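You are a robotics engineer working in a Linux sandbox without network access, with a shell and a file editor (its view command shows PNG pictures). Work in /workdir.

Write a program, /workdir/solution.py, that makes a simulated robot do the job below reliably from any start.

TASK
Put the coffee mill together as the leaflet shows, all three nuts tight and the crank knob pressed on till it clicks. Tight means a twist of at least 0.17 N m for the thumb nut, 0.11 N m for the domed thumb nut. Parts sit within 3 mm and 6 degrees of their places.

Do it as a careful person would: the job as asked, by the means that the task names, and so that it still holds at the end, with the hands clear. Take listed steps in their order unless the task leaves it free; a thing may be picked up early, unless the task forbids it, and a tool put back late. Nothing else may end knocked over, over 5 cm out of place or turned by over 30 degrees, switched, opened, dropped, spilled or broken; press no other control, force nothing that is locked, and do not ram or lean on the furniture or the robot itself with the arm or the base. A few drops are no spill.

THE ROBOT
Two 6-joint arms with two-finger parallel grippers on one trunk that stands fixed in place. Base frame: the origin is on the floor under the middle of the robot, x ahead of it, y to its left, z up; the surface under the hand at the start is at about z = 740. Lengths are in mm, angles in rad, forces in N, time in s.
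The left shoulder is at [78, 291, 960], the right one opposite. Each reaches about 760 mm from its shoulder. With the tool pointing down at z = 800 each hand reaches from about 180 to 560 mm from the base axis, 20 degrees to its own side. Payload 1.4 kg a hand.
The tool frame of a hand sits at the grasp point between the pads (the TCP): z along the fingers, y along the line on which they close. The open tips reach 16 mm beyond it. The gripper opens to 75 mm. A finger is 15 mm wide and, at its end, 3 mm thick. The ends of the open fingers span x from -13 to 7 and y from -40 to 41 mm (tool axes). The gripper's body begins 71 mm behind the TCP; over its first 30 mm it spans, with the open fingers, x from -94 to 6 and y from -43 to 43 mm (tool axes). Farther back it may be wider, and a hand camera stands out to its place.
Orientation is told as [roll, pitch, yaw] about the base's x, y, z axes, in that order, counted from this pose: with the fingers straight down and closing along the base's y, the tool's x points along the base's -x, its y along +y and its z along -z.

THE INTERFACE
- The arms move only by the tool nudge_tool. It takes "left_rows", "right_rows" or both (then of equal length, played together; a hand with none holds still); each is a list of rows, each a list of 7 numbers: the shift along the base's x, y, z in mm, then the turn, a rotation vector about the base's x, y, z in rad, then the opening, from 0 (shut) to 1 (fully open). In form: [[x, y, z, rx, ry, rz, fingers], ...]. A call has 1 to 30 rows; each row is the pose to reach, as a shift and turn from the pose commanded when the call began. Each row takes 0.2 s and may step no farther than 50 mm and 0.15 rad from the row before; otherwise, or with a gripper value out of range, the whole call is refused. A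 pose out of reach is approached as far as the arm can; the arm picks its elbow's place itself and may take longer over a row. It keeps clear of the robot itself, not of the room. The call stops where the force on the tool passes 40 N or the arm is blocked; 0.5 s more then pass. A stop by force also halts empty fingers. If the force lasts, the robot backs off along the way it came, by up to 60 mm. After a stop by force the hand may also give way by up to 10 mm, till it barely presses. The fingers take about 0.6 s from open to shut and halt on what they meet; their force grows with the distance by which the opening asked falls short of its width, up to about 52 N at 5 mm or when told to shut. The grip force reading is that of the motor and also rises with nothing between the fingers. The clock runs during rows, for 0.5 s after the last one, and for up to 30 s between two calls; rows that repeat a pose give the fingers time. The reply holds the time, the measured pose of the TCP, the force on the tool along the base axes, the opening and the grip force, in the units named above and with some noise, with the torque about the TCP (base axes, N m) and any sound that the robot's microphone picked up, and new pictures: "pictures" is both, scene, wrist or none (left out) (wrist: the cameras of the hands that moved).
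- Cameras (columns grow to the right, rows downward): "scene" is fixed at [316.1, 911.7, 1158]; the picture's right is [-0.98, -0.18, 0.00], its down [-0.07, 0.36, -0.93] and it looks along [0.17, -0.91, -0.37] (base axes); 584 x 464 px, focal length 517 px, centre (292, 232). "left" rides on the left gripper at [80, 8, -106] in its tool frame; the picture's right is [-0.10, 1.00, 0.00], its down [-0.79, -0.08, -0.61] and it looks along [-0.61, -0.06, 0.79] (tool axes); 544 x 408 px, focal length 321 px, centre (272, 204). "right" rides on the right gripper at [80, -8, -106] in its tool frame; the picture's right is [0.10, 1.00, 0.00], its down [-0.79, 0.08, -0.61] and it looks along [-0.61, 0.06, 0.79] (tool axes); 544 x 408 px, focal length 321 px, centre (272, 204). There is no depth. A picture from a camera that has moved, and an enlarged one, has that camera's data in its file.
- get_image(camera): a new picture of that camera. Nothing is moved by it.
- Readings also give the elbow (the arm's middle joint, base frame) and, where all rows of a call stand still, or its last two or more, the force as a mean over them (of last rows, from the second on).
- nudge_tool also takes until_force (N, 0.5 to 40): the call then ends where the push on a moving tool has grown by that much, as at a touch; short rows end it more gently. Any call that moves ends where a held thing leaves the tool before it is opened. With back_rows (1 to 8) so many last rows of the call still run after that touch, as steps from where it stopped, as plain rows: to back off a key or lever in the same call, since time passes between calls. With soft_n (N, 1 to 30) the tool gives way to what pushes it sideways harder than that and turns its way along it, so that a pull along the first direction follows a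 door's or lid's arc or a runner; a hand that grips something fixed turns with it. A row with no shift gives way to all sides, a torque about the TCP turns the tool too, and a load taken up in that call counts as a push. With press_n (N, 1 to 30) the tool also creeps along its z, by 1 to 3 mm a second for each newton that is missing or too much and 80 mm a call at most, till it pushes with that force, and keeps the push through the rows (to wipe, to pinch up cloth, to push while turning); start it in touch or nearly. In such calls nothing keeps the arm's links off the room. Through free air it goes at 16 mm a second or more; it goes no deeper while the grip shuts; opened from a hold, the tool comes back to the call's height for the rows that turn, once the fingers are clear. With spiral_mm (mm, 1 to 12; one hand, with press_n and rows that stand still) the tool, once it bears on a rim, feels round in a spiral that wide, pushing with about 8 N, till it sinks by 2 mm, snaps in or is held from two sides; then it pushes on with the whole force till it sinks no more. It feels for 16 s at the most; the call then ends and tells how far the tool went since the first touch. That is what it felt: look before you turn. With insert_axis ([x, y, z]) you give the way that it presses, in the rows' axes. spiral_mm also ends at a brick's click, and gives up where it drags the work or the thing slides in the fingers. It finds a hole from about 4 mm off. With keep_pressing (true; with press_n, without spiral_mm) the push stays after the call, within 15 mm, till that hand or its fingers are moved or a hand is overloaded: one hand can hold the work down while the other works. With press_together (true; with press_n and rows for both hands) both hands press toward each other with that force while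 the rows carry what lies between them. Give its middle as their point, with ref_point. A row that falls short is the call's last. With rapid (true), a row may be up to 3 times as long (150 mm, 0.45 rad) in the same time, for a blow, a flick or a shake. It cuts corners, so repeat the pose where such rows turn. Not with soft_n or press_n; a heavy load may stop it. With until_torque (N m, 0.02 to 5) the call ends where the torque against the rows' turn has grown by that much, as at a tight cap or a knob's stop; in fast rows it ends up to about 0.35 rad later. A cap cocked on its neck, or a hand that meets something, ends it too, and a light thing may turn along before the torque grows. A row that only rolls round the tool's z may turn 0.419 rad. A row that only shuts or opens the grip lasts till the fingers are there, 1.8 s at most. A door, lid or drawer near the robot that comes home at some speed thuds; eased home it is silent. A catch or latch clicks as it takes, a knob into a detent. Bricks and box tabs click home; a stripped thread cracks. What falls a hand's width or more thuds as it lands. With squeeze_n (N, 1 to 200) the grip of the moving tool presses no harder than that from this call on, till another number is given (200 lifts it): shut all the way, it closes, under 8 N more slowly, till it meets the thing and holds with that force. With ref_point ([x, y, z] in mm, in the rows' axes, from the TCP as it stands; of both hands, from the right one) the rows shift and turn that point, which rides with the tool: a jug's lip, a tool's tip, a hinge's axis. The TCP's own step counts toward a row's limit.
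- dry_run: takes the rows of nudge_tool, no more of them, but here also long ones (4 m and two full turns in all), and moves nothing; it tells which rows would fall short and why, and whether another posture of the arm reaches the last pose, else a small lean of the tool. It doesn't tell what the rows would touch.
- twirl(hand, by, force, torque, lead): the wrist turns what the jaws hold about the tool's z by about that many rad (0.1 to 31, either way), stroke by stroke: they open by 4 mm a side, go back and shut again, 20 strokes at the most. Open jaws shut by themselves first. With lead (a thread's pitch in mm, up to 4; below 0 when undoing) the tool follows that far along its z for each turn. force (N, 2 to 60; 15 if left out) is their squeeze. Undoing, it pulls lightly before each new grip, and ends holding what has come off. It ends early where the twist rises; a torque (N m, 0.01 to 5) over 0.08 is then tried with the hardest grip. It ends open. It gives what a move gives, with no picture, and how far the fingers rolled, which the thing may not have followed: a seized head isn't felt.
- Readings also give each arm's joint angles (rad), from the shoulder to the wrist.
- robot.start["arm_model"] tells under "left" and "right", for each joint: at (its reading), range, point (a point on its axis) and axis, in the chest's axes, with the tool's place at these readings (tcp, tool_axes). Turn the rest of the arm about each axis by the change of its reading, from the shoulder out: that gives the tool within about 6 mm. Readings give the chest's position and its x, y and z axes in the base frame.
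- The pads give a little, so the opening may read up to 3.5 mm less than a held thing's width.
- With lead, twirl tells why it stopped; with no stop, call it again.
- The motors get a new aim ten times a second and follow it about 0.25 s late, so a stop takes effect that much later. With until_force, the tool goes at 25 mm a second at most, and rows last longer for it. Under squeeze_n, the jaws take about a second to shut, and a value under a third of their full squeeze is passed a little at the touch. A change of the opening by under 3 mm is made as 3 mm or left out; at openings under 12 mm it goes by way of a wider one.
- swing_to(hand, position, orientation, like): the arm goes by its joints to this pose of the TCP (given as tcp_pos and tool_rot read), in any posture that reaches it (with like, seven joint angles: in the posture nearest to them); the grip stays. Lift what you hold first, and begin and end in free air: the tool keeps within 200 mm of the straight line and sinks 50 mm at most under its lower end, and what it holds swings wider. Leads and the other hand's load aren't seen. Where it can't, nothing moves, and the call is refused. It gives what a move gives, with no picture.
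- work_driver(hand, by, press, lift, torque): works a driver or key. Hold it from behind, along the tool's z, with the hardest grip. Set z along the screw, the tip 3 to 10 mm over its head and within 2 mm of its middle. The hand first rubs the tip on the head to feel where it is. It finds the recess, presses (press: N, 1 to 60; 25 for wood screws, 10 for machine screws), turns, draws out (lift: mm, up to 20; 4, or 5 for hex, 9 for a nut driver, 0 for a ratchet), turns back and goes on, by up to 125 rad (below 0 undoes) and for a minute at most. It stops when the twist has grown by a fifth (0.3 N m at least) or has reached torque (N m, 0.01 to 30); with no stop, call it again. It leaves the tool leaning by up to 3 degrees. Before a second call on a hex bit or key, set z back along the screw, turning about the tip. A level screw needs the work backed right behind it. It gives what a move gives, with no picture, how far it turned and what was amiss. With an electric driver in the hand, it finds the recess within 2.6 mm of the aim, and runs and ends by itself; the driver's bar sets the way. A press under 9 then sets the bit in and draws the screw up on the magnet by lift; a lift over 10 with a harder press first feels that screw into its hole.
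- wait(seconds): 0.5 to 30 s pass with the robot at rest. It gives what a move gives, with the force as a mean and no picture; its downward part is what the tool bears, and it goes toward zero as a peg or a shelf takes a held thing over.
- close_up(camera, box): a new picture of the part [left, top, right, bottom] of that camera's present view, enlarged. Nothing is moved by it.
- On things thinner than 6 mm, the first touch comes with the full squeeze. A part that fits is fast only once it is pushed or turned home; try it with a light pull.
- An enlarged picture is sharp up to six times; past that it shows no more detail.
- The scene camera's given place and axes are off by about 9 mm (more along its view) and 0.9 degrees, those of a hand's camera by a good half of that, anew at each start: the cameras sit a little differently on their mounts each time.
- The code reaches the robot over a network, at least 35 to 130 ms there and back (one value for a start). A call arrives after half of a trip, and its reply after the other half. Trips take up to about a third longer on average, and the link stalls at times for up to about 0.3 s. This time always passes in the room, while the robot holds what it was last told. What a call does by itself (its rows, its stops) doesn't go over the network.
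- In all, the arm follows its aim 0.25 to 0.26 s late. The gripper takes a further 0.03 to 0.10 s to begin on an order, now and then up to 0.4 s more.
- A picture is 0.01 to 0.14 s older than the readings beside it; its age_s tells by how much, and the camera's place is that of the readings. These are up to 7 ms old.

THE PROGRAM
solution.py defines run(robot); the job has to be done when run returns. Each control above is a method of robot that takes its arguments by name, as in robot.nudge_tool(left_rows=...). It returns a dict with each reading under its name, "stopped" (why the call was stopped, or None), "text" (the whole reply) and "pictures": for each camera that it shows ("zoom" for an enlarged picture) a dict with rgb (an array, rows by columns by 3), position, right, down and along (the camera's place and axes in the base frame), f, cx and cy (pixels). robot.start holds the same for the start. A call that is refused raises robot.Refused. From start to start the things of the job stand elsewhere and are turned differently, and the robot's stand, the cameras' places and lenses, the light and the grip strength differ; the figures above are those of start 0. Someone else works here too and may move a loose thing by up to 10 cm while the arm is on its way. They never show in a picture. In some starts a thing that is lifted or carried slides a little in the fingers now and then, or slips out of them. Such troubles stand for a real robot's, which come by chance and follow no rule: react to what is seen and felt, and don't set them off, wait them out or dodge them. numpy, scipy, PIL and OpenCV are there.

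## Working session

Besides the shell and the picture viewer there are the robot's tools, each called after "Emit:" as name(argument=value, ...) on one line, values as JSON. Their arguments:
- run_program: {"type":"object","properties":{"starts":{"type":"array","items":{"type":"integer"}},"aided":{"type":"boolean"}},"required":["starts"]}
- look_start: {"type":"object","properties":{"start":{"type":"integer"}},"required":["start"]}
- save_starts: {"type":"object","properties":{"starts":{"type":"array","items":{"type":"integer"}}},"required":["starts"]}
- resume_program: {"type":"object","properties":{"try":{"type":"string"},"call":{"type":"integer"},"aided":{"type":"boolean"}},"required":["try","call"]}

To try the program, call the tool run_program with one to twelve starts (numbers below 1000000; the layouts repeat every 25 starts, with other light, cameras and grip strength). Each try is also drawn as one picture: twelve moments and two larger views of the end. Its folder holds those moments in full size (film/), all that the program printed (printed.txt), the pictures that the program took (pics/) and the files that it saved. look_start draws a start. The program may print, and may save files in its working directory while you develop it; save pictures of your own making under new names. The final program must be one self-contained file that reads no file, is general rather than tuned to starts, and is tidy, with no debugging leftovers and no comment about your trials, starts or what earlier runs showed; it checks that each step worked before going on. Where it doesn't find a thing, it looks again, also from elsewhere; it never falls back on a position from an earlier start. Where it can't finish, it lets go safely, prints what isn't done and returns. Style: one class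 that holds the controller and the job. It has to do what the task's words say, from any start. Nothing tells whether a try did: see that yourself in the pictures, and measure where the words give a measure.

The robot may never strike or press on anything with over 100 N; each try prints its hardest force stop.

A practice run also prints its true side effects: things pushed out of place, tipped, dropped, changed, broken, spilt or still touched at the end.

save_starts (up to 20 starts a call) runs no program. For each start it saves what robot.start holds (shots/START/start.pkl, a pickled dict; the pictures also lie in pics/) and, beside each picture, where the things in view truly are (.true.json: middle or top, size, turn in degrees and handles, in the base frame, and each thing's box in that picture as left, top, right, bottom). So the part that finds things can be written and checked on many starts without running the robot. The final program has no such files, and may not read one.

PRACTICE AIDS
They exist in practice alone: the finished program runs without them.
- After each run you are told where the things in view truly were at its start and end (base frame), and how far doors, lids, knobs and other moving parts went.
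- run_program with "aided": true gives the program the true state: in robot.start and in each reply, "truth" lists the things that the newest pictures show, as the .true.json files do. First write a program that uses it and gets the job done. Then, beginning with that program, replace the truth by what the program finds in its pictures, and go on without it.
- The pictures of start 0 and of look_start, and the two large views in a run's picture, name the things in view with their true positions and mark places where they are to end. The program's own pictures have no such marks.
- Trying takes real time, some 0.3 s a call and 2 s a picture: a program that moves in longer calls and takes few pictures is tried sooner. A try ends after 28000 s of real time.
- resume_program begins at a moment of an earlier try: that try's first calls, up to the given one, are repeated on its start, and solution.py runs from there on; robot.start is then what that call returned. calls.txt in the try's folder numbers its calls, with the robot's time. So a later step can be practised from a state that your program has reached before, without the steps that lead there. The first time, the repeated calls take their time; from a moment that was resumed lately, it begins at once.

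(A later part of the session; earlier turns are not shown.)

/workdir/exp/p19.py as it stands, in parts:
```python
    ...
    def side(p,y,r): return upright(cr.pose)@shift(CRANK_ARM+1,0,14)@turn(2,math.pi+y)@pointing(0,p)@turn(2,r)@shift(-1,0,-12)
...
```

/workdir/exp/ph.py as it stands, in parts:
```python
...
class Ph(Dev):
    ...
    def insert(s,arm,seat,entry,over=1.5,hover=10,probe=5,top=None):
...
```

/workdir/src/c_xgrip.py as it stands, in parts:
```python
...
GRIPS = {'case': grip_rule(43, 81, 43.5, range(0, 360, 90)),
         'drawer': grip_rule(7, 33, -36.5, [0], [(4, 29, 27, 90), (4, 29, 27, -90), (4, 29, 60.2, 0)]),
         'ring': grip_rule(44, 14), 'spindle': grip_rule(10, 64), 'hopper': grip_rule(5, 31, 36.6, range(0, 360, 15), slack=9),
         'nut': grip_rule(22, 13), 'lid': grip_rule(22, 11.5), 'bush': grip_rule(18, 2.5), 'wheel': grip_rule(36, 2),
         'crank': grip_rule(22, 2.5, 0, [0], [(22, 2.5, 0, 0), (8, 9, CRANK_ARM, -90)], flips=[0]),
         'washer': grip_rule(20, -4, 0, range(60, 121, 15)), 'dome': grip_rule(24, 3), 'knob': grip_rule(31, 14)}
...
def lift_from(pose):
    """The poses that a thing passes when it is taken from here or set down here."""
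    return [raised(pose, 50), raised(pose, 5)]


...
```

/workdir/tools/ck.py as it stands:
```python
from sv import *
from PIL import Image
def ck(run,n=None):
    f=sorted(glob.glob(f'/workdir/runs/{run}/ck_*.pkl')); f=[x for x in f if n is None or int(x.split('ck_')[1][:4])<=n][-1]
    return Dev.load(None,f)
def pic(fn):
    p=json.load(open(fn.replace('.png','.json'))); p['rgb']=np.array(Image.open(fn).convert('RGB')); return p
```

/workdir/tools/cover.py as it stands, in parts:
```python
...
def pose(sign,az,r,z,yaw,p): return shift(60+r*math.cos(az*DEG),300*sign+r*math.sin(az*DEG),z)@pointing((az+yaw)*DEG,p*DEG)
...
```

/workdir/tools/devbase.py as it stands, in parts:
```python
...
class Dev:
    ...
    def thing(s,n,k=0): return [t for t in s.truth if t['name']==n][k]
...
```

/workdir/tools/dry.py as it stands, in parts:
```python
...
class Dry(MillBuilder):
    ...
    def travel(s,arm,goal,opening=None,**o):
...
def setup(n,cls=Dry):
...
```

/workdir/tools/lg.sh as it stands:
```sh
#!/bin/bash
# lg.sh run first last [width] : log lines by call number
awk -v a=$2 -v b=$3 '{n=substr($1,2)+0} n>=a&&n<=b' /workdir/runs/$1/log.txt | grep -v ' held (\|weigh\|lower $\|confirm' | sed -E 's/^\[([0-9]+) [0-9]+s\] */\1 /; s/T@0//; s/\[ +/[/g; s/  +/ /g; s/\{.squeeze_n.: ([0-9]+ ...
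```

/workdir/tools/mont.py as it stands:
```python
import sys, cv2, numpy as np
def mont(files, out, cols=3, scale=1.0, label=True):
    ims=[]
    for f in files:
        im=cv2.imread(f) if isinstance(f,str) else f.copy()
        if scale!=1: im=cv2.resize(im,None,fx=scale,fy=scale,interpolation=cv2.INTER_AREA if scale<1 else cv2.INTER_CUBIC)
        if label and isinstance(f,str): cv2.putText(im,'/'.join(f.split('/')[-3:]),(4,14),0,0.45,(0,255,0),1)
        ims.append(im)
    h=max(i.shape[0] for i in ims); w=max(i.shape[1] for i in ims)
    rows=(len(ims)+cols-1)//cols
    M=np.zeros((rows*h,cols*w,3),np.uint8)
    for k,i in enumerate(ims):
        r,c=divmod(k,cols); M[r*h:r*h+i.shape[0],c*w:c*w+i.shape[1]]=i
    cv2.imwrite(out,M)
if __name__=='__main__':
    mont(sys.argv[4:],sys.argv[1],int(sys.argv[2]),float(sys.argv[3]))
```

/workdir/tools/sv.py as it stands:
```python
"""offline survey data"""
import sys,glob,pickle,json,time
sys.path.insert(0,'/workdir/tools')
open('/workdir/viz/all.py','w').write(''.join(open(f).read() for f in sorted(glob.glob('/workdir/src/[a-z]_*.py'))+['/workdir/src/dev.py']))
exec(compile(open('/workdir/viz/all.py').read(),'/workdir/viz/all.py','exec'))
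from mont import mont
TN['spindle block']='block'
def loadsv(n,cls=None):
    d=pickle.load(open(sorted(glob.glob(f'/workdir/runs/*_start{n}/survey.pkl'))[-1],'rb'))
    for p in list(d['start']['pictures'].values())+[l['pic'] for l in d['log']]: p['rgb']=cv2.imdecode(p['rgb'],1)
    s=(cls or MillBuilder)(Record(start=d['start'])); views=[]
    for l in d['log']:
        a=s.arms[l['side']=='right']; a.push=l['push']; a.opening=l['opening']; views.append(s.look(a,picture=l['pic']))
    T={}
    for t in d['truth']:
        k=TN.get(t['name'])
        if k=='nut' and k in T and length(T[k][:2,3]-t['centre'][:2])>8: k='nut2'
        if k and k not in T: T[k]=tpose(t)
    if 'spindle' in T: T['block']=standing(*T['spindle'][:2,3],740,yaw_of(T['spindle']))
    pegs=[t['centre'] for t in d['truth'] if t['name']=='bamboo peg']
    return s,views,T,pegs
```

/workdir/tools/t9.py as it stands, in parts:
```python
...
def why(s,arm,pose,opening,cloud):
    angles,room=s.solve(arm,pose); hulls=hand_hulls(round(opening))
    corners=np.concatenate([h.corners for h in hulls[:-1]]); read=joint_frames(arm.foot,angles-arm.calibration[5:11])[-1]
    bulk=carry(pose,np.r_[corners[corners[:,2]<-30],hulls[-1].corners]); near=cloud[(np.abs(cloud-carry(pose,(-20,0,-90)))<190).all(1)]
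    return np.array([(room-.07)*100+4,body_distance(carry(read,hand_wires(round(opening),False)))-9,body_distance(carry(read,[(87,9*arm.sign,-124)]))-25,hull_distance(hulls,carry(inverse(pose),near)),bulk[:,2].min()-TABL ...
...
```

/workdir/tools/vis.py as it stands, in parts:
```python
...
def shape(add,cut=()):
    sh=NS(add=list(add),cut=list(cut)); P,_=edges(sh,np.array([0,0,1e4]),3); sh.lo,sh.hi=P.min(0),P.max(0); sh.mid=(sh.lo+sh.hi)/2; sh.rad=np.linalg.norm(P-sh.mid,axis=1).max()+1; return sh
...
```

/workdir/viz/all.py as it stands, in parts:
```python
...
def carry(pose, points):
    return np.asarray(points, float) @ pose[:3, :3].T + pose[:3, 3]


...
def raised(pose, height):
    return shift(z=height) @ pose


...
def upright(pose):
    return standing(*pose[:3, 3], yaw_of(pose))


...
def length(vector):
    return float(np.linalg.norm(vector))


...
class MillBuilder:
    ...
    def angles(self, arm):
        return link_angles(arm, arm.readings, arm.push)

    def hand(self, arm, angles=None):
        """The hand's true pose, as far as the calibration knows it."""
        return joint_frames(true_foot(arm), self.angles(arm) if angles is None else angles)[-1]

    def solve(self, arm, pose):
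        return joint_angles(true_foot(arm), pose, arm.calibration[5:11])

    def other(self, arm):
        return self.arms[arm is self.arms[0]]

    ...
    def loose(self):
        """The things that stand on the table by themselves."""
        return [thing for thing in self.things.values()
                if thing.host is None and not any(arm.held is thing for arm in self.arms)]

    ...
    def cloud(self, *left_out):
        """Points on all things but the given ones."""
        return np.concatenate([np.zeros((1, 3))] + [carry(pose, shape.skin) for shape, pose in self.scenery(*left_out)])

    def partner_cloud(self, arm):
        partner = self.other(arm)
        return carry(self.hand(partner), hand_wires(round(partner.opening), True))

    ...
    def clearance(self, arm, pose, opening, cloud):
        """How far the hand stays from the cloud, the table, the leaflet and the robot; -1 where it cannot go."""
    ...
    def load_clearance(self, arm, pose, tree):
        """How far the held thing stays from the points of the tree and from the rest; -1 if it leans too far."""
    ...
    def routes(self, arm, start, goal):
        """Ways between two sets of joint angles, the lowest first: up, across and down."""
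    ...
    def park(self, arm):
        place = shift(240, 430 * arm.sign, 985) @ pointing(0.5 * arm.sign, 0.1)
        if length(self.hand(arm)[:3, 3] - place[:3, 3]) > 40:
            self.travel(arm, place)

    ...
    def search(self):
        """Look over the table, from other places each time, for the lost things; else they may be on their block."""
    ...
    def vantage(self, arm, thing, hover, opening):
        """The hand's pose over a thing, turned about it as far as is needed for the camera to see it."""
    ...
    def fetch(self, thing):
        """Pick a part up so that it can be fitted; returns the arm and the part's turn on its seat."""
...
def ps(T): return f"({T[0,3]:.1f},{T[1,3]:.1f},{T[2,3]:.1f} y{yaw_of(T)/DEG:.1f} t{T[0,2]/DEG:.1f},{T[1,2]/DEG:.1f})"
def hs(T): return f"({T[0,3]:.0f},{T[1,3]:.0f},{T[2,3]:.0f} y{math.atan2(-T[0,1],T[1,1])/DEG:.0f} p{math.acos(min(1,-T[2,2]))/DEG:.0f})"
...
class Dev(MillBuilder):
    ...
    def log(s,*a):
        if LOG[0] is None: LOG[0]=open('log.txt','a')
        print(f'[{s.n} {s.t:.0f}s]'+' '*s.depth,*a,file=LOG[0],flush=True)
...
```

```bash
cd /workdir && tools/lg.sh 047_start100 120 140 150 | head -30; echo; tools/lg.sh 047_start121 555 575 150 | head -20; echo; tools/lg.sh 047_start120 970 1000 150 | head -30; cat tools/top.py
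```

```text
120 scan l drawer ('(323.5,185.6,754.3 y0.5 t0.2,0.4)', array([1.4, -33.6, 9.4])) (338,187,750 y0 t0)
121 see l case 0.75/778 (323.4,219.6,744.3 y0.2 t0.2,-0.4) (338,219,740 y0 t0)
121 sight_drawer -> 1.6
121 ===== case cpu 119
121 choose_site -> (320.0,194.0,740.0 y-126.0 t0.0,0.0)
121 pick left case (322,262,843 y0 p13)
124 see l case 0.87/498 (325.4,217.3,743.5 y-0.0 t-0.0,0.0) (338,219,740 y0 t0)
127 grip l 200 42.2 (324,261,841 y-0 p13)
130 see l case* 0.87/411 (323.2,217.3,789.7 y0.5 t0.3,-0.2) (335,219,785 y0 t0)
130 set_down (320.0,194.0,740.0 y-126.0 t0.0,0.0)
132 see l case* 0.89/409 (327.4,192.5,782.3 y-125.8 t-1.3,0.5) (339,192,776 y-126 t2)
134 let_go (360,167,843 y-126 p13)
136 !! nudge_tool None ["left hand out of reach, approached as far as the arm can: row 1 (row 1: the arm can't take that pose from this posture; short
136 SETBACK case the left arm fell short < finish_case settle_case stand_case set_down let_go grip grip send
138 choose_site -> (320.0,194.0,740.0 y-126.0 t0.0,0.0)
138 shut_drawer 
138 SETBACK case neither hand can push the drawer < finish_case shut_drawer
138 choose_site -> (320.0,194.0,740.0 y-126.0 t0.0,0.0)
138 shut_drawer 
138 SETBACK case neither hand can push the drawer < finish_case shut_drawer
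138 choose_site -> (320.0,194.0,740.0 y-126.0 t0.0,0.0)
138 shut_drawer 
138 SETBACK case neither hand can push the drawer < finish_case shut_drawer
138 choose_site -> (320.0,194.0,740.0 y-126.0 t0.0,0.0)
138 shut_drawer 
138 SETBACK case neither hand can push the drawer < finish_case shut_drawer
138 choose_site -> (320.0,194.0,740.0 y-126.0 t0.0,0.0)
138 shut_drawer 
138 SETBACK case neither hand can push the drawer < finish_case shut_drawer
138 choose_site -> (320.0,194.0,740.0 y-126.0 t0.0,0.0)

555 see r spindle 0.79/945 (392.8,167.8,803.6 y-109.0 t0.5,0.5) (397,170,800 y-17 t1)
555 slide_on [-1. 0.3 0. ] (392,169,969 y57 p34)
[1.4 -1.9 -5.2][1.3 -2. -5.5][1.5 -1.9 -5.9][-1.1 -0. -8.1][0.2 -0.4 -10.1]563 slide_on -> True
563 lower -> True
563 let_go (394,167,937 y56 p33)
565 SETBACK washer the right hand cannot reach its goal < finish_part fit let_go withdraw withdraw go
568 see l case 0.57/1423 (389.7,169.9,741.3 y-108.6 t0.8,-0.1) (397,171,740 y-108 t0)
569 see l spindle 0.62/1152 (389.2,170.1,802.2 y-109.4 t1.2,0.1) (397,171,800 y-18 t0)
570 see l washer 0.83/224 (393.1,169.3,916.1 y-107.8 t0.7,-0.1) (397,171,915 y-19 t10)
570 rise -> 0.0
570 ===== dome cpu 223
570 relay dome
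570 pick left dome (384,43,759 y-135 p20)
573 see l dome 0.93/336 (387.5,47.6,739.2 y0.0 t-0.2,0.1) (395,50,740 y73 t0)

970 see l case 0.68/1186 (367.0,81.1,741.3 y-86.6 t0.2,-1.1) (374,64,740 y-90 t0)
971 see l spindle 0.70/763 (367.5,80.5,801.1 y-91.1 t0.0,-1.4) (374,62,800 y-94 t2)
972 scan l crank ('(368.3,78.6,905.5 y-91.6 t-1.0,-5.1)', array([-0.6, 0.8, 104.2])) (371,19,894 y-94 t7)
973 take_crank 
975 see r case 0.71/1426 (362.7,80.0,737.1 y-85.8 t0.8,-0.6) (374,64,740 y-90 t0)
976 see r spindle 0.72/1276 (361.8,76.8,797.5 y-91.6 t0.8,-1.3) (374,62,800 y-94 t2)
977 scan r crank ('(362.4,72.8,901.7 y-92.2 t-0.3,-6.3)', array([5.4, -2.6, 104.7])) (371,19,894 y-94 t7)
980 grip r 15 40.6 (359,-23,915 y-15 p84)
981 !! nudge_tool None ['heard: snap']
981 grip r 25 39.7 (359,-23,914 y-17 p84)
983 !! nudge_tool None ["right hand out of reach, approached as far as the arm can: row 1 (row 1: the arm can't take that pose from this posture; shor
983 SETBACK knob the right arm fell short < finish_part press_knob ease_crank grip grip send
988 see l case 0.58/1471 (364.7,78.6,740.2 y-86.3 t0.8,-0.4) (374,64,740 y-90 t0)
989 see l spindle 0.73/979 (365.6,78.0,800.5 y-83.0 t0.7,-0.4) (374,63,800 y-89 t1)
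990 scan l crank ('(365.3,77.1,906.3 y-84.3 t3.2,-4.8)', array([0.2, -1.6, 106.2])) (376,20,896 y-88 t5)
991 see l knob 0.72/276 (373.7,-7.1,905.0 y-84.3 t1.3,-5.2) (378,-24,902 y-9 t5)
991 rise -> 0.2
991 press_knob 
993 see l case 0.67/1204 (366.5,77.3,743.4 y-86.9 t0.4,-0.0) (374,64,740 y-90 t0)
994 see l spindle 0.73/761 (367.3,78.3,803.6 y-85.2 t-0.1,-0.7) (374,63,800 y-89 t1)
995 scan l crank ('(368.2,76.6,906.1 y-85.4 t0.0,-3.7)', array([0.6, 0.6, 102.7])) (376,20,896 y-88 t5)
995 tidy_up 
996 END cpu 358
997 case(374,64,740 y-90 t0) drawerT@0(342,63,750 y-90 t0) ringT@0(374,64,818 y-9 t0) spindleT@0(374,63,800 y-89 t1) hopperT@0(373,63,830 y-90 t0) lid
from dry import *
def top(s,title='',k=.62):
    W,H=int(960*k),int(640*k); im=np.full((H,W,3),255,np.uint8)
    P=lambda p:np.c_[(540-np.asarray(p)[:,1])*k,(720-np.asarray(p)[:,0])*k].astype(np.int32)
    for a in s.arms:
        for r in (55,400,500,600): cv2.circle(im,tuple(int(v) for v in P([a.foot[:2,3]])[0]),int(r*k),(215,215,215),1)
    g=level_grid(WHOLE_TABLE,TABLE,4).reshape(-1,3); b=s.on_bench(g)
    for p in P(g[np.abs(b)<1.5]): cv2.circle(im,tuple(int(v) for v in p),0,(0,160,0))
    for name,zone,c in(('dock',DOCK_ZONE,(255,0,0)),('site',SITE_ZONE,(0,0,255))):
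        if name in s.sites:
            for z in zone: cv2.polylines(im,[P(carry(s.sites[name],[(z.low[0],z.low[1],0),(z.high[0],z.low[1],0),(z.high[0],z.high[1],0),(z.low[0],z.high[1],0)]))],True,c)
    for t in s.things.values():
        cv2.polylines(im,[P(carry(t.pose,t.shape.outline))],True,(0,0,0))
        if t.kind in('case','drawer'): cv2.polylines(im,[P(carry(t.pose,[(0,0,0),(0,-80,0)]))],False,(0,120,255),2)
        if t.host is None: cv2.putText(im,t.kind[:4],tuple(int(v) for v in P([t.pose[:2,3]])[0]+(-12,3)),0,.33,(160,0,0))
    cv2.putText(im,title,(5,15),0,.5,(0,0,0)); return im
def sheet(ims,fn,cols=3):
    ims=ims+[ims[0]*0+255]*(-len(ims)%cols); cv2.imwrite(fn,np.vstack([np.hstack(ims[i:i+cols]) for i in range(0,len(ims),cols)]))
if __name__=='__main__': sheet([top(setup(int(n)),n,.5) for n in sys.argv[1:]],'/workdir/viz/top.png',4)
```

```bash
cd /workdir && grep -h '!! nudge' runs/047_start100/log.txt runs/047_start120/log.txt | cut -c1-420; cat > tools/u1.py <<'E'
from ck import *
from t9 import why
def best(s,t,n=4):
    r=GRIPS[t.kind]; cloud=s.cloud(t)
    print(t.name,ps(t.pose),'dist',[round(length((t.pose-x.foot)[:2,3])) for x in s.arms],'back',round(s.back))
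    L=sorted([(-(w:=np.min([why(s,arm,p@g.pose,g.opening,cloud) for p in lift_from(upright(t.pose))],0)).min(),arm.side[0],g.handicap,hs(t.pose@g.pose),str(w.round())) for arm in s.arms for g in r.grasps])
    for l in L[:n]: print('   ',*l[1:])
if __name__=='__main__':
    s=ck('047_start103'); best(s,s.things['second nut'])
    s=ck('047_start101'); best(s,s.things['second nut'])
    s=ck('047_start100'); best(s,s.things['second nut']); best(s,s.things['first nut'])
    s=ck('047_start113'); best(s,s.things['crank'])
E
cd tools && python u1.py; cd ..; tools/lg.sh 047_start101 338 353 150; tools/lg.sh 047_start113 500 513 150; ls runs/047_start101/v03[45]* runs/047_start113/v05[01]*
```

```text
[136 289s]   !! nudge_tool None ["left hand out of reach, approached as far as the arm can: row 1 (row 1: the arm can't take that pose from this posture; short by 0.0 mm and 0.052 rad)"]
[981 1818s]  !! nudge_tool None ['heard: snap']
[983 1822s]  !! nudge_tool None ["right hand out of reach, approached as far as the arm can: row 1 (row 1: the arm can't take that pose from this posture; short by 0.0 mm and 0.052 rad)"]
second nut (702.9,-88.5,740.0 y0.0 t0.0,0.0) dist [751, 677] back 724
    r 11 (694,-88,769 y-0 p47) [  3. 394. 368.  22.  22.  59.]
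    r 11 (694,-91,769 y15 p47) [ 11. 391. 375.   0.  22.  53.]
    r 11 (695,-93,769 y30 p47) [  8. 397. 392.   0.  22.  47.]
    r 11 (697,-95,769 y45 p47) [ -6. 410. 412.   4.  22.  42.]
second nut (678.8,19.8,740.0 y0.0 t0.0,0.0) dist [679, 696] back 722
    l 11 (671,24,769 y-30 p47) [  6. 368. 353.  24.  22.  68.]
    l 11 (670,22,769 y-15 p47) [  4. 362. 337.  24.  22.  73.]
    l 11 (673,26,769 y-45 p47) [ -4. 382. 375.  24.  22.  62.]
    l 11 (670,20,769 y-0 p47) [ -8. 358. 324.  24.  22.  80.]
second nut (678.6,-103.5,740.0 y0.0 t0.0,0.0) dist [739, 649] back 700
    r 9 (673,-104,770 y-0 p41) [  6. 388. 347.   0.  36.  46.]
    r 9 (673,-105,770 y15 p41) [ 13. 384. 356.   0.  36.  39.]
    r 9 (674,-106,770 y30 p41) [ 10. 388. 374.   0.  36.  36.]
    r 11 (670,-101,769 y-15 p47) [ 13. 363. 344.   0.  22.  53.]
first nut (366.0,-9.8,740.0 y0.0 t0.0,0.0) dist [435, 422] back 700
    l 0 (364,-10,770 y-0 p13) [ 75. 174.  74.  24.  68. 275.]
    l 0 (364,-9,770 y-15 p13) [ 79. 164.  80.  24.  68. 270.]
    l 0 (364,-9,770 y-30 p13) [ 82. 156.  94.  24.  68. 268.]
    l 0 (365,-11,770 y45 p13) [ 47. 152. 100.  24.  68. 271.]
crank (187.7,413.4,740.0 y-81.4 t0.0,0.0) dist [171, 725] back 545
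    l 15 (206,331,765 y9 p20) [ 67.  27.  30.  24.  44. 224.]
    l 1.5 (188,412,758 y-81 p0) [ 15.  -9.  55.  24.  59. 305.]
    l 6 (188,411,759 y99 p13) [ 23.  -9.  13.  24.  58. 313.]
    l 7.5 (188,412,758 y-81 p0) [ 15.  -9.  55.  24.  59. 305.]
0.31 0.34 343 see l case 0.69/1622 (369.5,130.3,741.8 y-118.3 t-0.2,-0.1) (365,135,740 y-117 t0)
344 see l first nut 0.98/400 (390.7,59.0,836.2 y-118.3 t-0.1,-0.3) (387,65,834 y125 t0)(674,27,740 y58 t0)
344 rise -> 0.5
344 ===== second nut cpu 199
344 relay second nut
344 pick left second nut (671,24,769 y-30 p47)
347 see l second nut 0.94/324 (677.0,18.3,741.8 y-0.0 t0.3,-0.2) (387,65,834 y125 t0)(674,27,740 y58 t0)
352 grip l 200 0.0 (666,27,761 y-30 p46)
353 SETBACK second nut the fingers missed the second nut < finish_part fit fetch relay pick
502 see l case 0.71/1260 (391.2,154.5,741.6 y-87.0 t-0.3,0.4) (395,153,740 y-87 t0)
503 see l spindle 0.80/809 (390.4,156.2,801.9 y-88.1 t-0.2,-0.4) (395,153,800 y6 t0)
504 see l wheel 0.95/415 (390.2,155.2,897.6 y-88.1 t-0.1,0.5) (394,153,896 y-112 t0)
504 rise -> -0.3
504 ===== crank cpu 195
504 relay crank
504 pick left crank (206,331,765 y9 p20)
507 see l crank 0.72/468 (184.3,417.7,739.8 y-81.6 t0.3,0.6) (200,371,740 y-82 t0)
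513 grip l 200 0.0 (206,335,764 y8 p19)
runs/047_start101/v0343_case.jpg
runs/047_start101/v0344_nut.jpg
runs/047_start101/v0347_nut.jpg
runs/047_start101/v0357_review_nut.jpg
runs/047_start113/v0502_case.jpg
runs/047_start113/v0503_spindle.jpg
runs/047_start113/v0504_wheel.jpg
runs/047_start113/v0507_crank.jpg
runs/047_start113/v0518_review_crank.jpg
runs/047_start113/v0519_crank.jpg
```

```bash
cd /workdir && python - <<'E'
import sys; sys.path.insert(0,'tools')
from mont import mont
r='runs/047_start113/'; q='runs/047_start101/'
mont('viz/m.png',2,0.9,[r+'v0507_crank.jpg',r+'v0518_review_crank.jpg',q+'v0347_nut.jpg',q+'v0357_review_nut.jpg']) if False else None
E
python tools/mont.py viz/m.png 2 0.9 runs/047_start113/v0507_crank.jpg runs/047_start113/v0518_review_crank.jpg runs/047_start101/v0347_nut.jpg runs/047_start101/v0357_review_nut.jpg; sed -n '344,354p' runs/047_start101/calls.txt | cut -c1-250; sed -n '506,514p' runs/047_start113/calls.txt | cut -c1-250
```

```text
344 687.8 s close_up
345 709.7 s nudge_tool
346 709.8 s get_image
347 710.0 s close_up
348 711.9 s nudge_tool
349 713.5 s nudge_tool
350 714.7 s nudge_tool
351 716.2 s nudge_tool
352 717.2 s nudge_tool
353 718.1 s nudge_tool
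354 719.1 s nudge_tool
506 969.0 s get_image
507 969.3 s close_up
508 969.6 s close_up
509 971.3 s nudge_tool
510 973.3 s nudge_tool
511 974.5 s nudge_tool
512 975.5 s nudge_tool
513 976.4 s nudge_tool
514 977.4 s nudge_tool
```

View /workdir/viz/m.png

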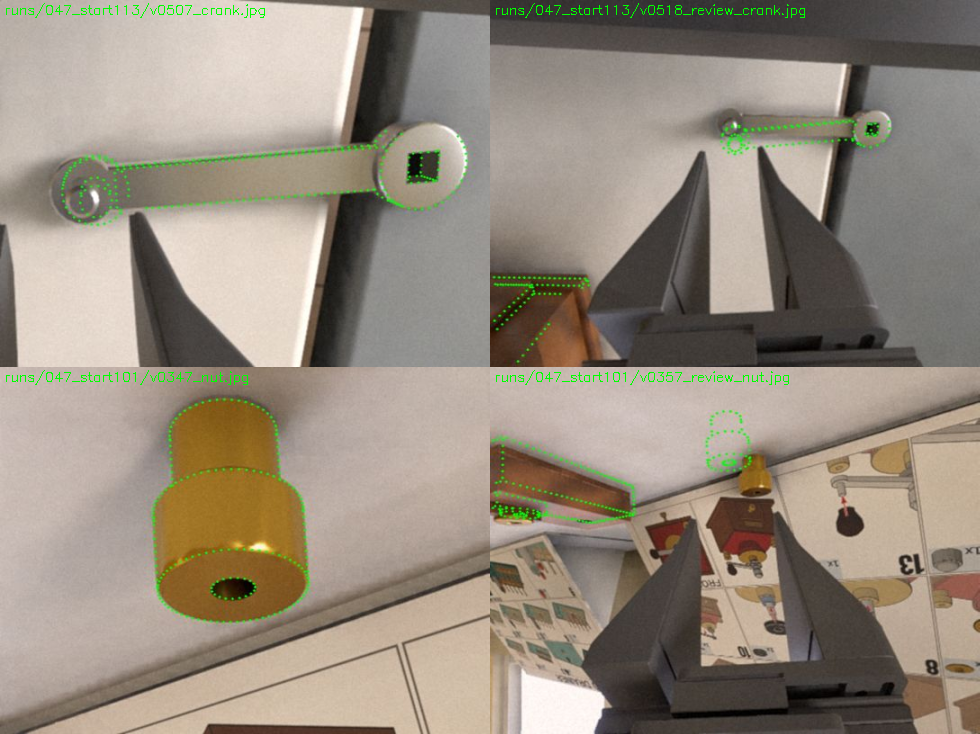

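```bash
cd /workdir && cat > tools/u2.py <<'E'
from ck import *
from t9 import why
import dry
def noway(s,arm,goal,w):
    cloud=np.r_[s.cloud(*[arm.held] if arm.held else []),s.partner_cloud(arm)]; tree=cKDTree(cloud)
    f=lambda p:(why(s,arm,p,w,cloud).round(),round(s.load_clearance(arm,p,tree)),s.solve(arm,p)[0].round(2).tolist())
    print('from',hs(s.hand(arm)),*f(s.hand(arm)),'\nto',hs(goal),*f(goal), 'partner',hs(s.hand(s.other(arm))))
    R=[]
    for path in s.routes(arm,s.angles(arm),s.solve(arm,goal)[0]):
        P=[s.hand(arm,a) for a in path]; P=[p for p in P if min(length((p-goal)[:3,3]),length((p-P[0])[:3,3]))>60] or P
        g=[min(s.clearance(arm,p,w,cloud),s.load_clearance(arm,p,tree)) for p in P]; R.append((min(g),len(R),P[np.argmin(g)]))
    for g,i,p in sorted(R,key=lambda r:-r[0])[:3]: print(' best',round(g),i,hs(p),*f(p))
def fake(s):
    def drive(arm,path,opening=None,**o):
        arm.push=np.zeros(6); arm.readings=path[-1]-arm.calibration[5:11]; arm.aim=arm.readings.copy()
        if opening is not None: arm.opening=arm.asked=opening
        print('drive',arm.side,hs(s.hand(arm)),len(path))
    s.drive=drive; s.log=lambda *a:None
if __name__=='__main__':
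  for run,name in (('047_start123','knob'),('047_start122','dome')):
    s=ck(run,700); fake(s); t=s.things[name]
    def pick(arm,thing,grasp):
        hover=raised(upright(thing.pose)@grasp.pose,45); v=s.vantage(arm,thing,hover,grasp.opening); s.park(s.other(arm))
        try: s.travel(arm,v,grasp.opening)
        except Setback: noway(s,arm,v,grasp.opening)
    s.pick=pick; s.fetch(t)
E
cd tools && python u2.py
```

```text
drive right (240,-430,985 y-29 p6) 29
from (355,155,966 y94 p0) [  8. 174. 272.  14. 262. 320.] 24 [-0.34, 0.16, 0.13, -0.29, -0.0, 1.99] 
to (250,60,816 y-60 p13) [ 87.  33.  57.   7. 109. 334.] 24 [-0.9, 0.3, 0.57, -1.1, -0.04, -0.14] partner (240,-430,985 y-29 p6)
 best 20 32 (250,60,889 y-60 p13) [ 69.  57. 114.  20. 182. 364.] 24 [-0.9, 0.17, 0.41, -0.8, -0.04, -0.14]
 best 20 33 (250,60,889 y-60 p13) [ 69.  57. 114.  20. 182. 364.] 24 [-0.9, 0.17, 0.41, -0.8, -0.04, -0.14]
 best 20 43 (250,60,889 y-60 p13) [ 69.  57. 114.  20. 182. 364.] 24 [-0.9, 0.17, 0.41, -0.8, -0.04, -0.14]
from (377,146,975 y-24 p11) [ 29. 211. 188.  24. 269. 228.] 24 [-0.44, 0.33, -0.12, -0.39, -0.02, 0.03] 
to (487,2,805 y-15 p25) [ 60. 264. 180.   7.  95.  83.] 24 [-0.63, 0.92, -0.35, -0.97, 0.15, 0.34] partner (242,-432,986 y-29 p5)
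 best 5 77 (501,-8,880 y-15 p33) [ 60. 284. 200.   5. 160. 114.] 24 [-0.63, 0.77, -0.35, -0.97, 0.15, 0.34]
 best 5 87 (501,-8,880 y-15 p33) [ 60. 284. 200.   5. 160. 114.] 24 [-0.63, 0.77, -0.35, -0.97, 0.15, 0.34]
 best 5 96 (501,-8,880 y-15 p33) [ 60. 284. 200.   5. 160. 114.] 24 [-0.63, 0.77, -0.35, -0.97, 0.15, 0.34]
```

```bash
cd /workdir && cat > tools/u3.py <<'E'
from dry import *
from t9 import why
for n in range(100,124):
    s=setup(n); out=[]
    for t in s.loose():
        if t.kind not in GRIPS: continue
        p=carry(t.pose,t.shape.middle); d=min(length(p[:2]-a.foot[:2,3]) for a in s.arms)
        if d>590 or p[0]<225: out.append(f'{t.kind}({p[0]:.0f},{p[1]:.0f}) d{d:.0f}')
    print(n,' '.join(out))
E
cd tools && python u3.py
```

```text
100 nut(679,-101) d650
101 nut(678,22) d678
102 
103 ring(598,7) d613 nut(702,-86) d677
104 ring(214,-113) d242 bush(213,190) d188 crank(203,297) d143
105 nut(633,-105) d605
106 
107 
108 nut(623,12) d632
109 nut(620,-23) d625 dome(618,28) d621
110 ring(630,112) d600
111 
112 drawer(209,179) d192 crank(205,346) d152
113 drawer(215,125) d234 knob(203,-142) d213 crank(195,373) d154
114 
115 crank(222,495) d254 dome(223,64) d287
116 
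117 
118 
119 
120 drawer(219,77) d274 knob(209,-198) d180 bush(215,-147) d218 crank(221,272) d164 dome(201,-101) d244
121 
122 drawer(210,316) d151 nut(190,-111) d230
123 
```

```bash
cd /workdir && tools/lg.sh 047_start120 185 330 150 | grep -v 'lower ->' | cut -c1-200 | head -70
```

```text
189 let_go (357,76,883 y47 p27)
193 see r case 0.70/740 (359.5,82.2,740.1 y-85.8 t-0.1,-0.6) (370,65,740 y-89 t0)
194 see r spindle 0.82/378 (361.3,83.1,799.7 y-84.6 t-0.5,-0.6) (370,65,800 y-89 t0)
194 rise -> -0.3
194 ===== hopper cpu 167
197 see l case 0.84/1474 (359.2,81.5,740.6 y-86.1 t-0.3,-0.2) (370,65,740 y-89 t0)
197 pick left hopper (476,254,788 y34 p25)
200 see l hopper 0.82/553 (451.4,284.7,742.4 y-175.4 t0.1,-0.5) (477,266,740 y1 t0)
204 grip l 200 2.6 (470,252,791 y35 p25)
207 see l hopper* 0.73/631 (453.7,287.7,785.0 y-177.1 t-0.5,-1.1) (478,266,781 y0 t0)
210 see l hopper* 0.76/611 (355.0,81.9,873.7 y93.9 t-1.3,-0.7) (367,63,870 y-89 t2)
211 see l case 0.81/336 (358.3,84.3,743.0 y-86.1 t-0.3,-0.1) (370,65,740 y-89 t0)
211 slide_on [0.7 -0.7 0. ] (322,63,923 y-54 p24)
[-2.4 2.1 -0.4][1. -1.2 -0.3][-0.4 -0.2 -2.5]217 slide_on -> False
219 see l hopper* 0.81/614 (358.5,83.9,872.0 y92.8 t-1.2,-0.3) (370,65,867 y-90 t1)
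220 see l case 0.81/345 (358.6,83.4,742.7 y-86.1 t-0.2,0.0) (370,65,740 y-89 t0)
220 slide_on [-0.7 0.7 -0. ] (325,65,921 y-54 p24)
[2.2 -3.7 -0.4][-2.6 0.2 -0. ][-5.1 1.8 -2.3]226 slide_on -> False
228 see l hopper* 0.80/612 (358.6,84.6,870.4 y94.1 t-0.4,0.2) (371,66,867 y-88 t1)
229 see l case 0.85/341 (358.4,82.7,742.5 y-86.1 t-0.1,0.2) (370,65,740 y-89 t0)
229 slide_on [0.7 -0.7 0. ] (327,65,921 y-53 p24)
[-2.4 1.7 0.4][-1.4 -2.1 0.4][0.6 -3.9 0.2][1.2 -5.7 -2. ]236 slide_on -> False
238 see l hopper* 0.80/615 (357.9,83.4,870.1 y93.6 t-0.2,0.1) (369,65,866 y-89 t1)
239 see l case 0.85/346 (359.8,83.4,742.8 y-86.1 t-0.2,0.2) (370,65,740 y-89 t0)
239 slide_on [-0.7 0.7 -0. ] (326,64,920 y-53 p24)
[1.7 -2.2 -0.8][-3.3 0.5 -0.4][-5.4 2.4 -2.2]245 slide_on -> False
247 see l hopper* 0.79/614 (359.0,84.6,870.4 y93.9 t0.1,0.4) (372,66,867 y-88 t1)
248 see l case 0.87/338 (358.2,82.9,742.5 y-86.1 t-0.2,0.2) (370,65,740 y-89 t0)
248 slide_on [0.7 -0.7 0. ] (327,65,921 y-53 p24)
[-3.3 1.8 -0.2][-0.7 -1.9 0.5][-1.1 -3.7 -2. ]254 slide_on -> False
256 see l hopper* 0.78/614 (357.5,85.0,869.5 y94.4 t0.0,0.1) (370,66,866 y-89 t1)
257 see l case 0.85/358 (359.1,83.0,742.5 y-86.1 t-0.2,0.3) (370,65,740 y-89 t0)
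257 slide_on [-0.7 0.7 -0. ] (326,65,920 y-53 p24)
[2.7 -2.3 -0.5][-3.1 0.6 -1. ][-1. 0.5 -5.6]263 slide_on -> True
268 SETBACK hopper the hopper does not go on < finish_part fit
269 grip l 200 2.6 (326,65,920 y-53 p24)
270 set_down (451.4,284.7,742.4 y-175.4 t0.0,0.0)
272 see l hopper* 0.73/633 (452.6,283.2,784.8 y-175.1 t-0.7,0.5) (477,263,782 y2 t1)
274 let_go (474,253,793 y38 p24)
278 see l hopper 0.81/574 (456.0,283.6,744.6 y-175.5 t-0.2,-0.2) (481,264,740 y2 t0)
280 see l case 0.86/1480 (360.7,81.3,740.9 y-86.1 t-0.4,-0.1) (370,65,740 y-89 t0)
280 pick left hopper (482,258,793 y49 p13)
283 see l hopper 0.82/645 (456.8,282.4,742.2 y-175.3 t0.4,-0.1) (481,264,740 y2 t0)
287 grip l 200 3.5 (484,258,791 y50 p13)
290 see l hopper* 0.73/620 (458.1,283.7,783.5 y-173.7 t-0.9,-1.0) (480,263,780 y4 t0)
293 see l hopper* 0.78/620 (357.5,78.7,872.3 y94.2 t-0.4,0.5) (369,61,871 y-88 t1)
294 see l case 0.84/475 (359.0,82.3,740.9 y-86.1 t-0.2,0.2) (370,65,740 y-89 t0)
294 slide_on [0.7 -0.7 0. ] (331,52,922 y-42 p13)
[-1.9 1.2 0.8][0.1 -1. 1.5][1.2 0.7 -5.7]300 slide_on -> True
303 let_go (331,56,881 y-42 p12)
307 see l case 0.75/1398 (361.9,80.2,742.8 y-85.9 t-0.4,-0.0) (370,65,740 y-89 t0)
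308 see l hopper 0.84/603 (360.6,80.4,833.4 y-86.1 t0.1,-0.2) (371,65,830 y-89 t0)
308 rise -> 0.6
308 ===== first nut cpu 197
308 pick left first nut (476,129,770 y-30 p13)
311 see l first nut 0.95/324 (473.4,128.7,739.4 y0.0 t-0.2,0.2) (503,-196,740 y-96 t0)(489,107,740 y-102 t0)
314 grip l 200 20.5 (472,130,769 y-30 p13)
317 see l first nut* 0.99/267 (469.8,130.4,783.1 y-0.0 t1.9,-0.5) (503,-196,740 y-96 t0)(486,108,780 y-103 t1)
319 see l first nut* 0.98/262 (416.3,30.0,874.5 y-11.6 t-0.6,0.3) (503,-196,740 y-96 t0)(424,11,874 y-115 t2)
320 see l case 0.89/654 (360.2,80.6,741.0 y-85.9 t0.0,0.3) (370,65,740 y-89 t0)
320 slide_on [0.5 0.9 0. ] (416,30,903 y-42 p15)
[-3.5 -1.4 -1.9][-3.1 -0.5 -2.6][-2. 1.9 -3.4][-2.9 -0.1 -9.1]327 slide_on -> True
327 let_go (413,33,869 y-41 p15)
```

```bash
cd /workdir && tools/lg.sh 047_start106 275 400 150 | grep -v 'lower ->' | cut -c1-200 | head -64
```

```text
0.04 0.09 0.09 0.08 0.05 0.25 285 grip l 200 20.6 (359,18,867 y54 p1)
0.28 0.23 0.32 292 see l case 0.67/1522 (344.0,85.7,742.7 y-125.9 t0.1,0.5) (344,87,740 y-125 t0)
293 see l first nut 0.96/398 (355.8,13.1,836.7 y-125.9 t-0.1,0.1) (251,-290,740 y-105 t0)(356,14,834 y108 t0)
293 rise -> -0.6
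293 ===== second nut cpu 169
293 pick right second nut (247,-293,770 y75 p25)
297 see r second nut 0.96/335 (248.5,-290.9,741.5 y-0.0 t0.3,-0.1) (251,-290,740 y-105 t0)(356,14,834 y108 t0)
300 grip r 200 20.6 (247,-293,772 y75 p25)
303 see r second nut* 0.99/301 (251.1,-292.7,788.3 y-0.1 t-0.2,1.4) (254,-290,786 y-105 t1)(356,14,834 y108 t0)
305 see r second nut* 0.99/297 (331.9,161.0,873.2 y-5.4 t-0.4,1.0) (328,163,869 y-110 t1)(356,14,834 y108 t0)
306 see r case 0.67/714 (346.8,86.0,743.1 y-126.4 t-0.4,0.3) (344,87,740 y-125 t0)
306 slide_on [-1. 0.3 0. ] (331,160,903 y70 p26)
[3.2 -1.6 -0.2][-1.1 3.2 1.5][-2.7 2.7 -1.1]312 slide_on -> False
313 caught -> False
315 see r second nut* 0.99/297 (336.2,163.7,870.5 y-6.3 t-0.5,-0.3) (335,164,868 y-111 t2)(356,14,834 y108 t0)
316 see r case 0.69/695 (343.8,87.1,741.7 y-126.1 t-0.2,0.4) (344,87,740 y-125 t0)
316 slide_on [1. -0.3 0. ] (335,162,900 y69 p27)
[-4. 1.4 1.2][3.2 0.5 1.3][9.9 -0.6 -4.3]322 slide_on -> True
324 caught -> False
326 see r second nut* 1.00/297 (334.8,162.8,871.3 y-6.3 t-0.7,0.1) (333,163,869 y-111 t1)(356,14,834 y108 t0)
327 see r case 0.66/706 (345.2,86.7,741.7 y-126.0 t-0.5,0.5) (344,87,740 y-125 t0)
327 slide_on [-1. 0.3 -0. ] (334,161,901 y69 p27)
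[3.1 -1. 1.3][1.7 0.5 2.9][-8.7 4.1 0.4][-8.2 4. -2.7]334 slide_on -> True
337 caught -> False
339 see r second nut* 0.99/297 (331.4,162.8,867.3 y-5.9 t-0.3,0.4) (331,163,865 y-110 t1)(356,14,834 y108 t0)
340 see r case 0.69/748 (343.5,87.0,742.0 y-126.1 t-0.3,0.4) (344,87,740 y-125 t0)
340 slide_on [1. -0.3 0. ] (331,161,897 y69 p26)
[-3.2 1.3 1. ][4.3 0.5 1.3][11.1 -0.5 -1.7]346 slide_on -> True
351 caught -> False
353 see r second nut* 0.99/297 (332.5,165.2,872.2 y-5.9 t-0.7,0.0) (330,166,868 y-110 t1)(356,14,834 y108 t0)
354 see r case 0.69/681 (345.6,86.8,742.9 y-126.2 t-0.5,0.4) (344,87,740 y-125 t0)
354 slide_on [-1. 0.3 -0. ] (332,163,902 y69 p27)
[2.7 -1.3 -0.1][0.6 1.4 1.8][-8.2 3.8 -1.4][-10.8 0.5 -10.8]361 slide_on -> True
362 caught -> False
364 see r second nut* 0.99/297 (335.6,164.3,876.9 y-6.3 t-1.2,-0.6) (334,165,873 y-111 t2)(356,14,834 y108 t0)
365 see r case 0.68/659 (345.0,86.8,742.7 y-126.2 t-0.5,0.5) (344,87,740 y-125 t0)
365 slide_on [1. -0.3 -0. ] (334,162,907 y69 p28)
[-2.8 1.4 -0.6][1. 0.1 -3.1][6.9 2.5 1. ]371 slide_on -> False
372 caught -> False
373 SETBACK second nut the second nut does not go on < finish_part fit
374 grip r 200 20.6 (332,162,901 y69 p27)
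375 set_down (248.5,-290.9,741.5 y-0.0 t0.0,0.0)
377 see r second nut* 1.00/297 (245.4,-289.1,777.9 y-0.4 t0.7,0.1) (248,-286,775 y-105 t1)(356,14,834 y108 t0)
379 let_go (245,-292,772 y75 p26)
383 see r second nut 0.92/335 (245.7,-288.5,741.2 y-0.0 t0.4,-0.2) (249,-288,740 y-105 t0)(356,14,834 y108 t0)
383 pick right second nut (245,-291,772 y75 p25)
386 see r second nut 0.95/334 (247.2,-287.8,741.2 y-0.0 t1.1,0.8) (249,-288,740 y-105 t0)(356,14,834 y108 t0)
389 grip r 200 20.6 (246,-290,771 y75 p25)
392 see r second nut* 1.00/305 (249.6,-290.5,788.8 y-0.2 t0.1,1.0) (253,-289,786 y-105 t1)(356,14,834 y108 t0)
394 see r second nut* 0.99/297 (331.2,161.0,871.1 y-5.9 t-0.5,1.4) (329,162,867 y-110 t1)(356,14,834 y108 t0)
395 see r case 0.68/747 (345.3,86.6,743.5 y-126.1 t-0.5,0.5) (344,87,740 y-125 t0)
395 slide_on [-1. 0.3 0. ] (331,161,899 y69 p25)
[3.1 -2.8 -1. ][3. -2.7 -1.1][0.6 -0.1 1.3]
```

```bash
cd /workdir && cat > tools/st.py <<'E'
import re,glob,sys,collections
S=collections.defaultdict(list)
for f in sorted(sum([glob.glob(f'/workdir/runs/{r}_start*/log.txt') for r in sys.argv[1:]],[])):
    cur=None
    for l in open(f):
        m=re.search(r'pick (\w+) ([a-z ]+) \(.* p(\d+)\)',l)
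        if m: cur=dict(side=m[1][0],kind=m[2].split()[-1],p=int(m[3]),n=0)
        elif cur and re.search(r'\] *slide_on \[',l): cur['n']+=1
        elif cur and cur['n'] and ('let_go' in l or 'does not go on' in l):
            S[cur['kind'],cur['side'],min((0,13,25,35),key=lambda p:abs(p-cur['p']))].append(str(cur['n']) if 'let_go' in l else 'X'); cur=None
for k in sorted(S): print(k,''.join(sorted(S[k])))
E
python tools/st.py 045 046 047; grep -h 'SETBACK' runs/04[5-7]_*/log.txt | sed -E 's/^\[[^]]*\] *SETBACK //; s/ <.*//; s/row [0-9]+//' | cut -c1-90 | sort | uniq -c | sort -rn | head -40
```

```text
('bush', 'l', 13) 1
('crank', 'l', 0) 1111111111111111346
('crank', 'l', 13) 11124
('dome', 'l', 0) 3
('dome', 'l', 13) 11111111111
('dome', 'l', 25) 114
('dome', 'r', 25) 11114
('dome', 'r', 35) 11
('hopper', 'l', 13) 1
('hopper', 'l', 25) 111111111111111111222222356XXXXX
('hopper', 'l', 35) X
('knob', 'l', 13) 1111111
('knob', 'l', 25) 111111
('knob', 'l', 35) 11
('knob', 'r', 13) 135XX
('knob', 'r', 25) 11
('lid', 'l', 13) 1
('nut', 'l', 0) 11111
('nut', 'l', 13) 111111111111111111111111122
('nut', 'l', 25) 11
('nut', 'r', 0) 1
('nut', 'r', 13) 11122
('nut', 'r', 25) 11111122244XX
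('nut', 'r', 35) 1
('ring', 'l', 0) 1111
('ring', 'l', 13) 111111111111111112
('ring', 'l', 35) 2
('ring', 'r', 13) 1111114
('washer', 'l', 13) 1111
('washer', 'l', 25) 111
('washer', 'r', 13) 1111
('washer', 'r', 25) 111111111
('washer', 'r', 35) 12
('wheel', 'r', 25) 1
     38 second nut there is no free spot for the second nut
     12 knob no clear way for the left hand
     12 crank the crank does not show
     11 dome stopped in  (right hand): the held thing left the tool; the commanded pose is now the
     11 case neither hand can push the drawer
     10 crank there is no free spot for the crank
      8 case the drawer does not shut
      6 knob the right hand cannot reach its goal
      6 hopper the hopper does not go on
      4 drawer something has been moved
      3 spindle the spindle does not go on
      3 hopper the hopper lies the other way round
      3 drawer stopped in  (left hand): the held thing left the tool; the commanded pose is now th
      2 second nut the second nut does not go on
      2 second nut something has been moved
      2 ring stopped in  (left hand): the held thing left the tool; the commanded pose is now the 
      2 knob the right arm fell short
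      2 knob the knob does not go on
      2 drawer the drawer does not shut
      2 drawer neither hand can take the drawer to its seat
      2 crank no clear way for the left hand
      1 wheel stopped in  (right hand): the held thing left the tool; the commanded pose is now th
      1 wheel stopped in  (left hand): the held thing left the tool; the commanded pose is now the
      1 washer the right hand cannot reach its goal
      1 washer the right arm fell short
      1 spindle the spindle does not show in the hand as it should
      1 spindle something has been moved
      1 second nut the fingers missed the second nut
      1 ring stopped in  (right hand): the held thing left the tool; the commanded pose is now the
      1 ring something has been moved
      1 lid something has been moved
      1 first nut something has been moved
      1 drawer the drawer is not where it was
      1 drawer the drawer does not go into the case
      1 drawer the case is not where it was
      1 dome no clear way for the left hand
      1 crank the left hand cannot reach its goal
      1 crank the left arm fell short
      1 crank the fingers missed the crank
      1 crank the crank is not where it was
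```

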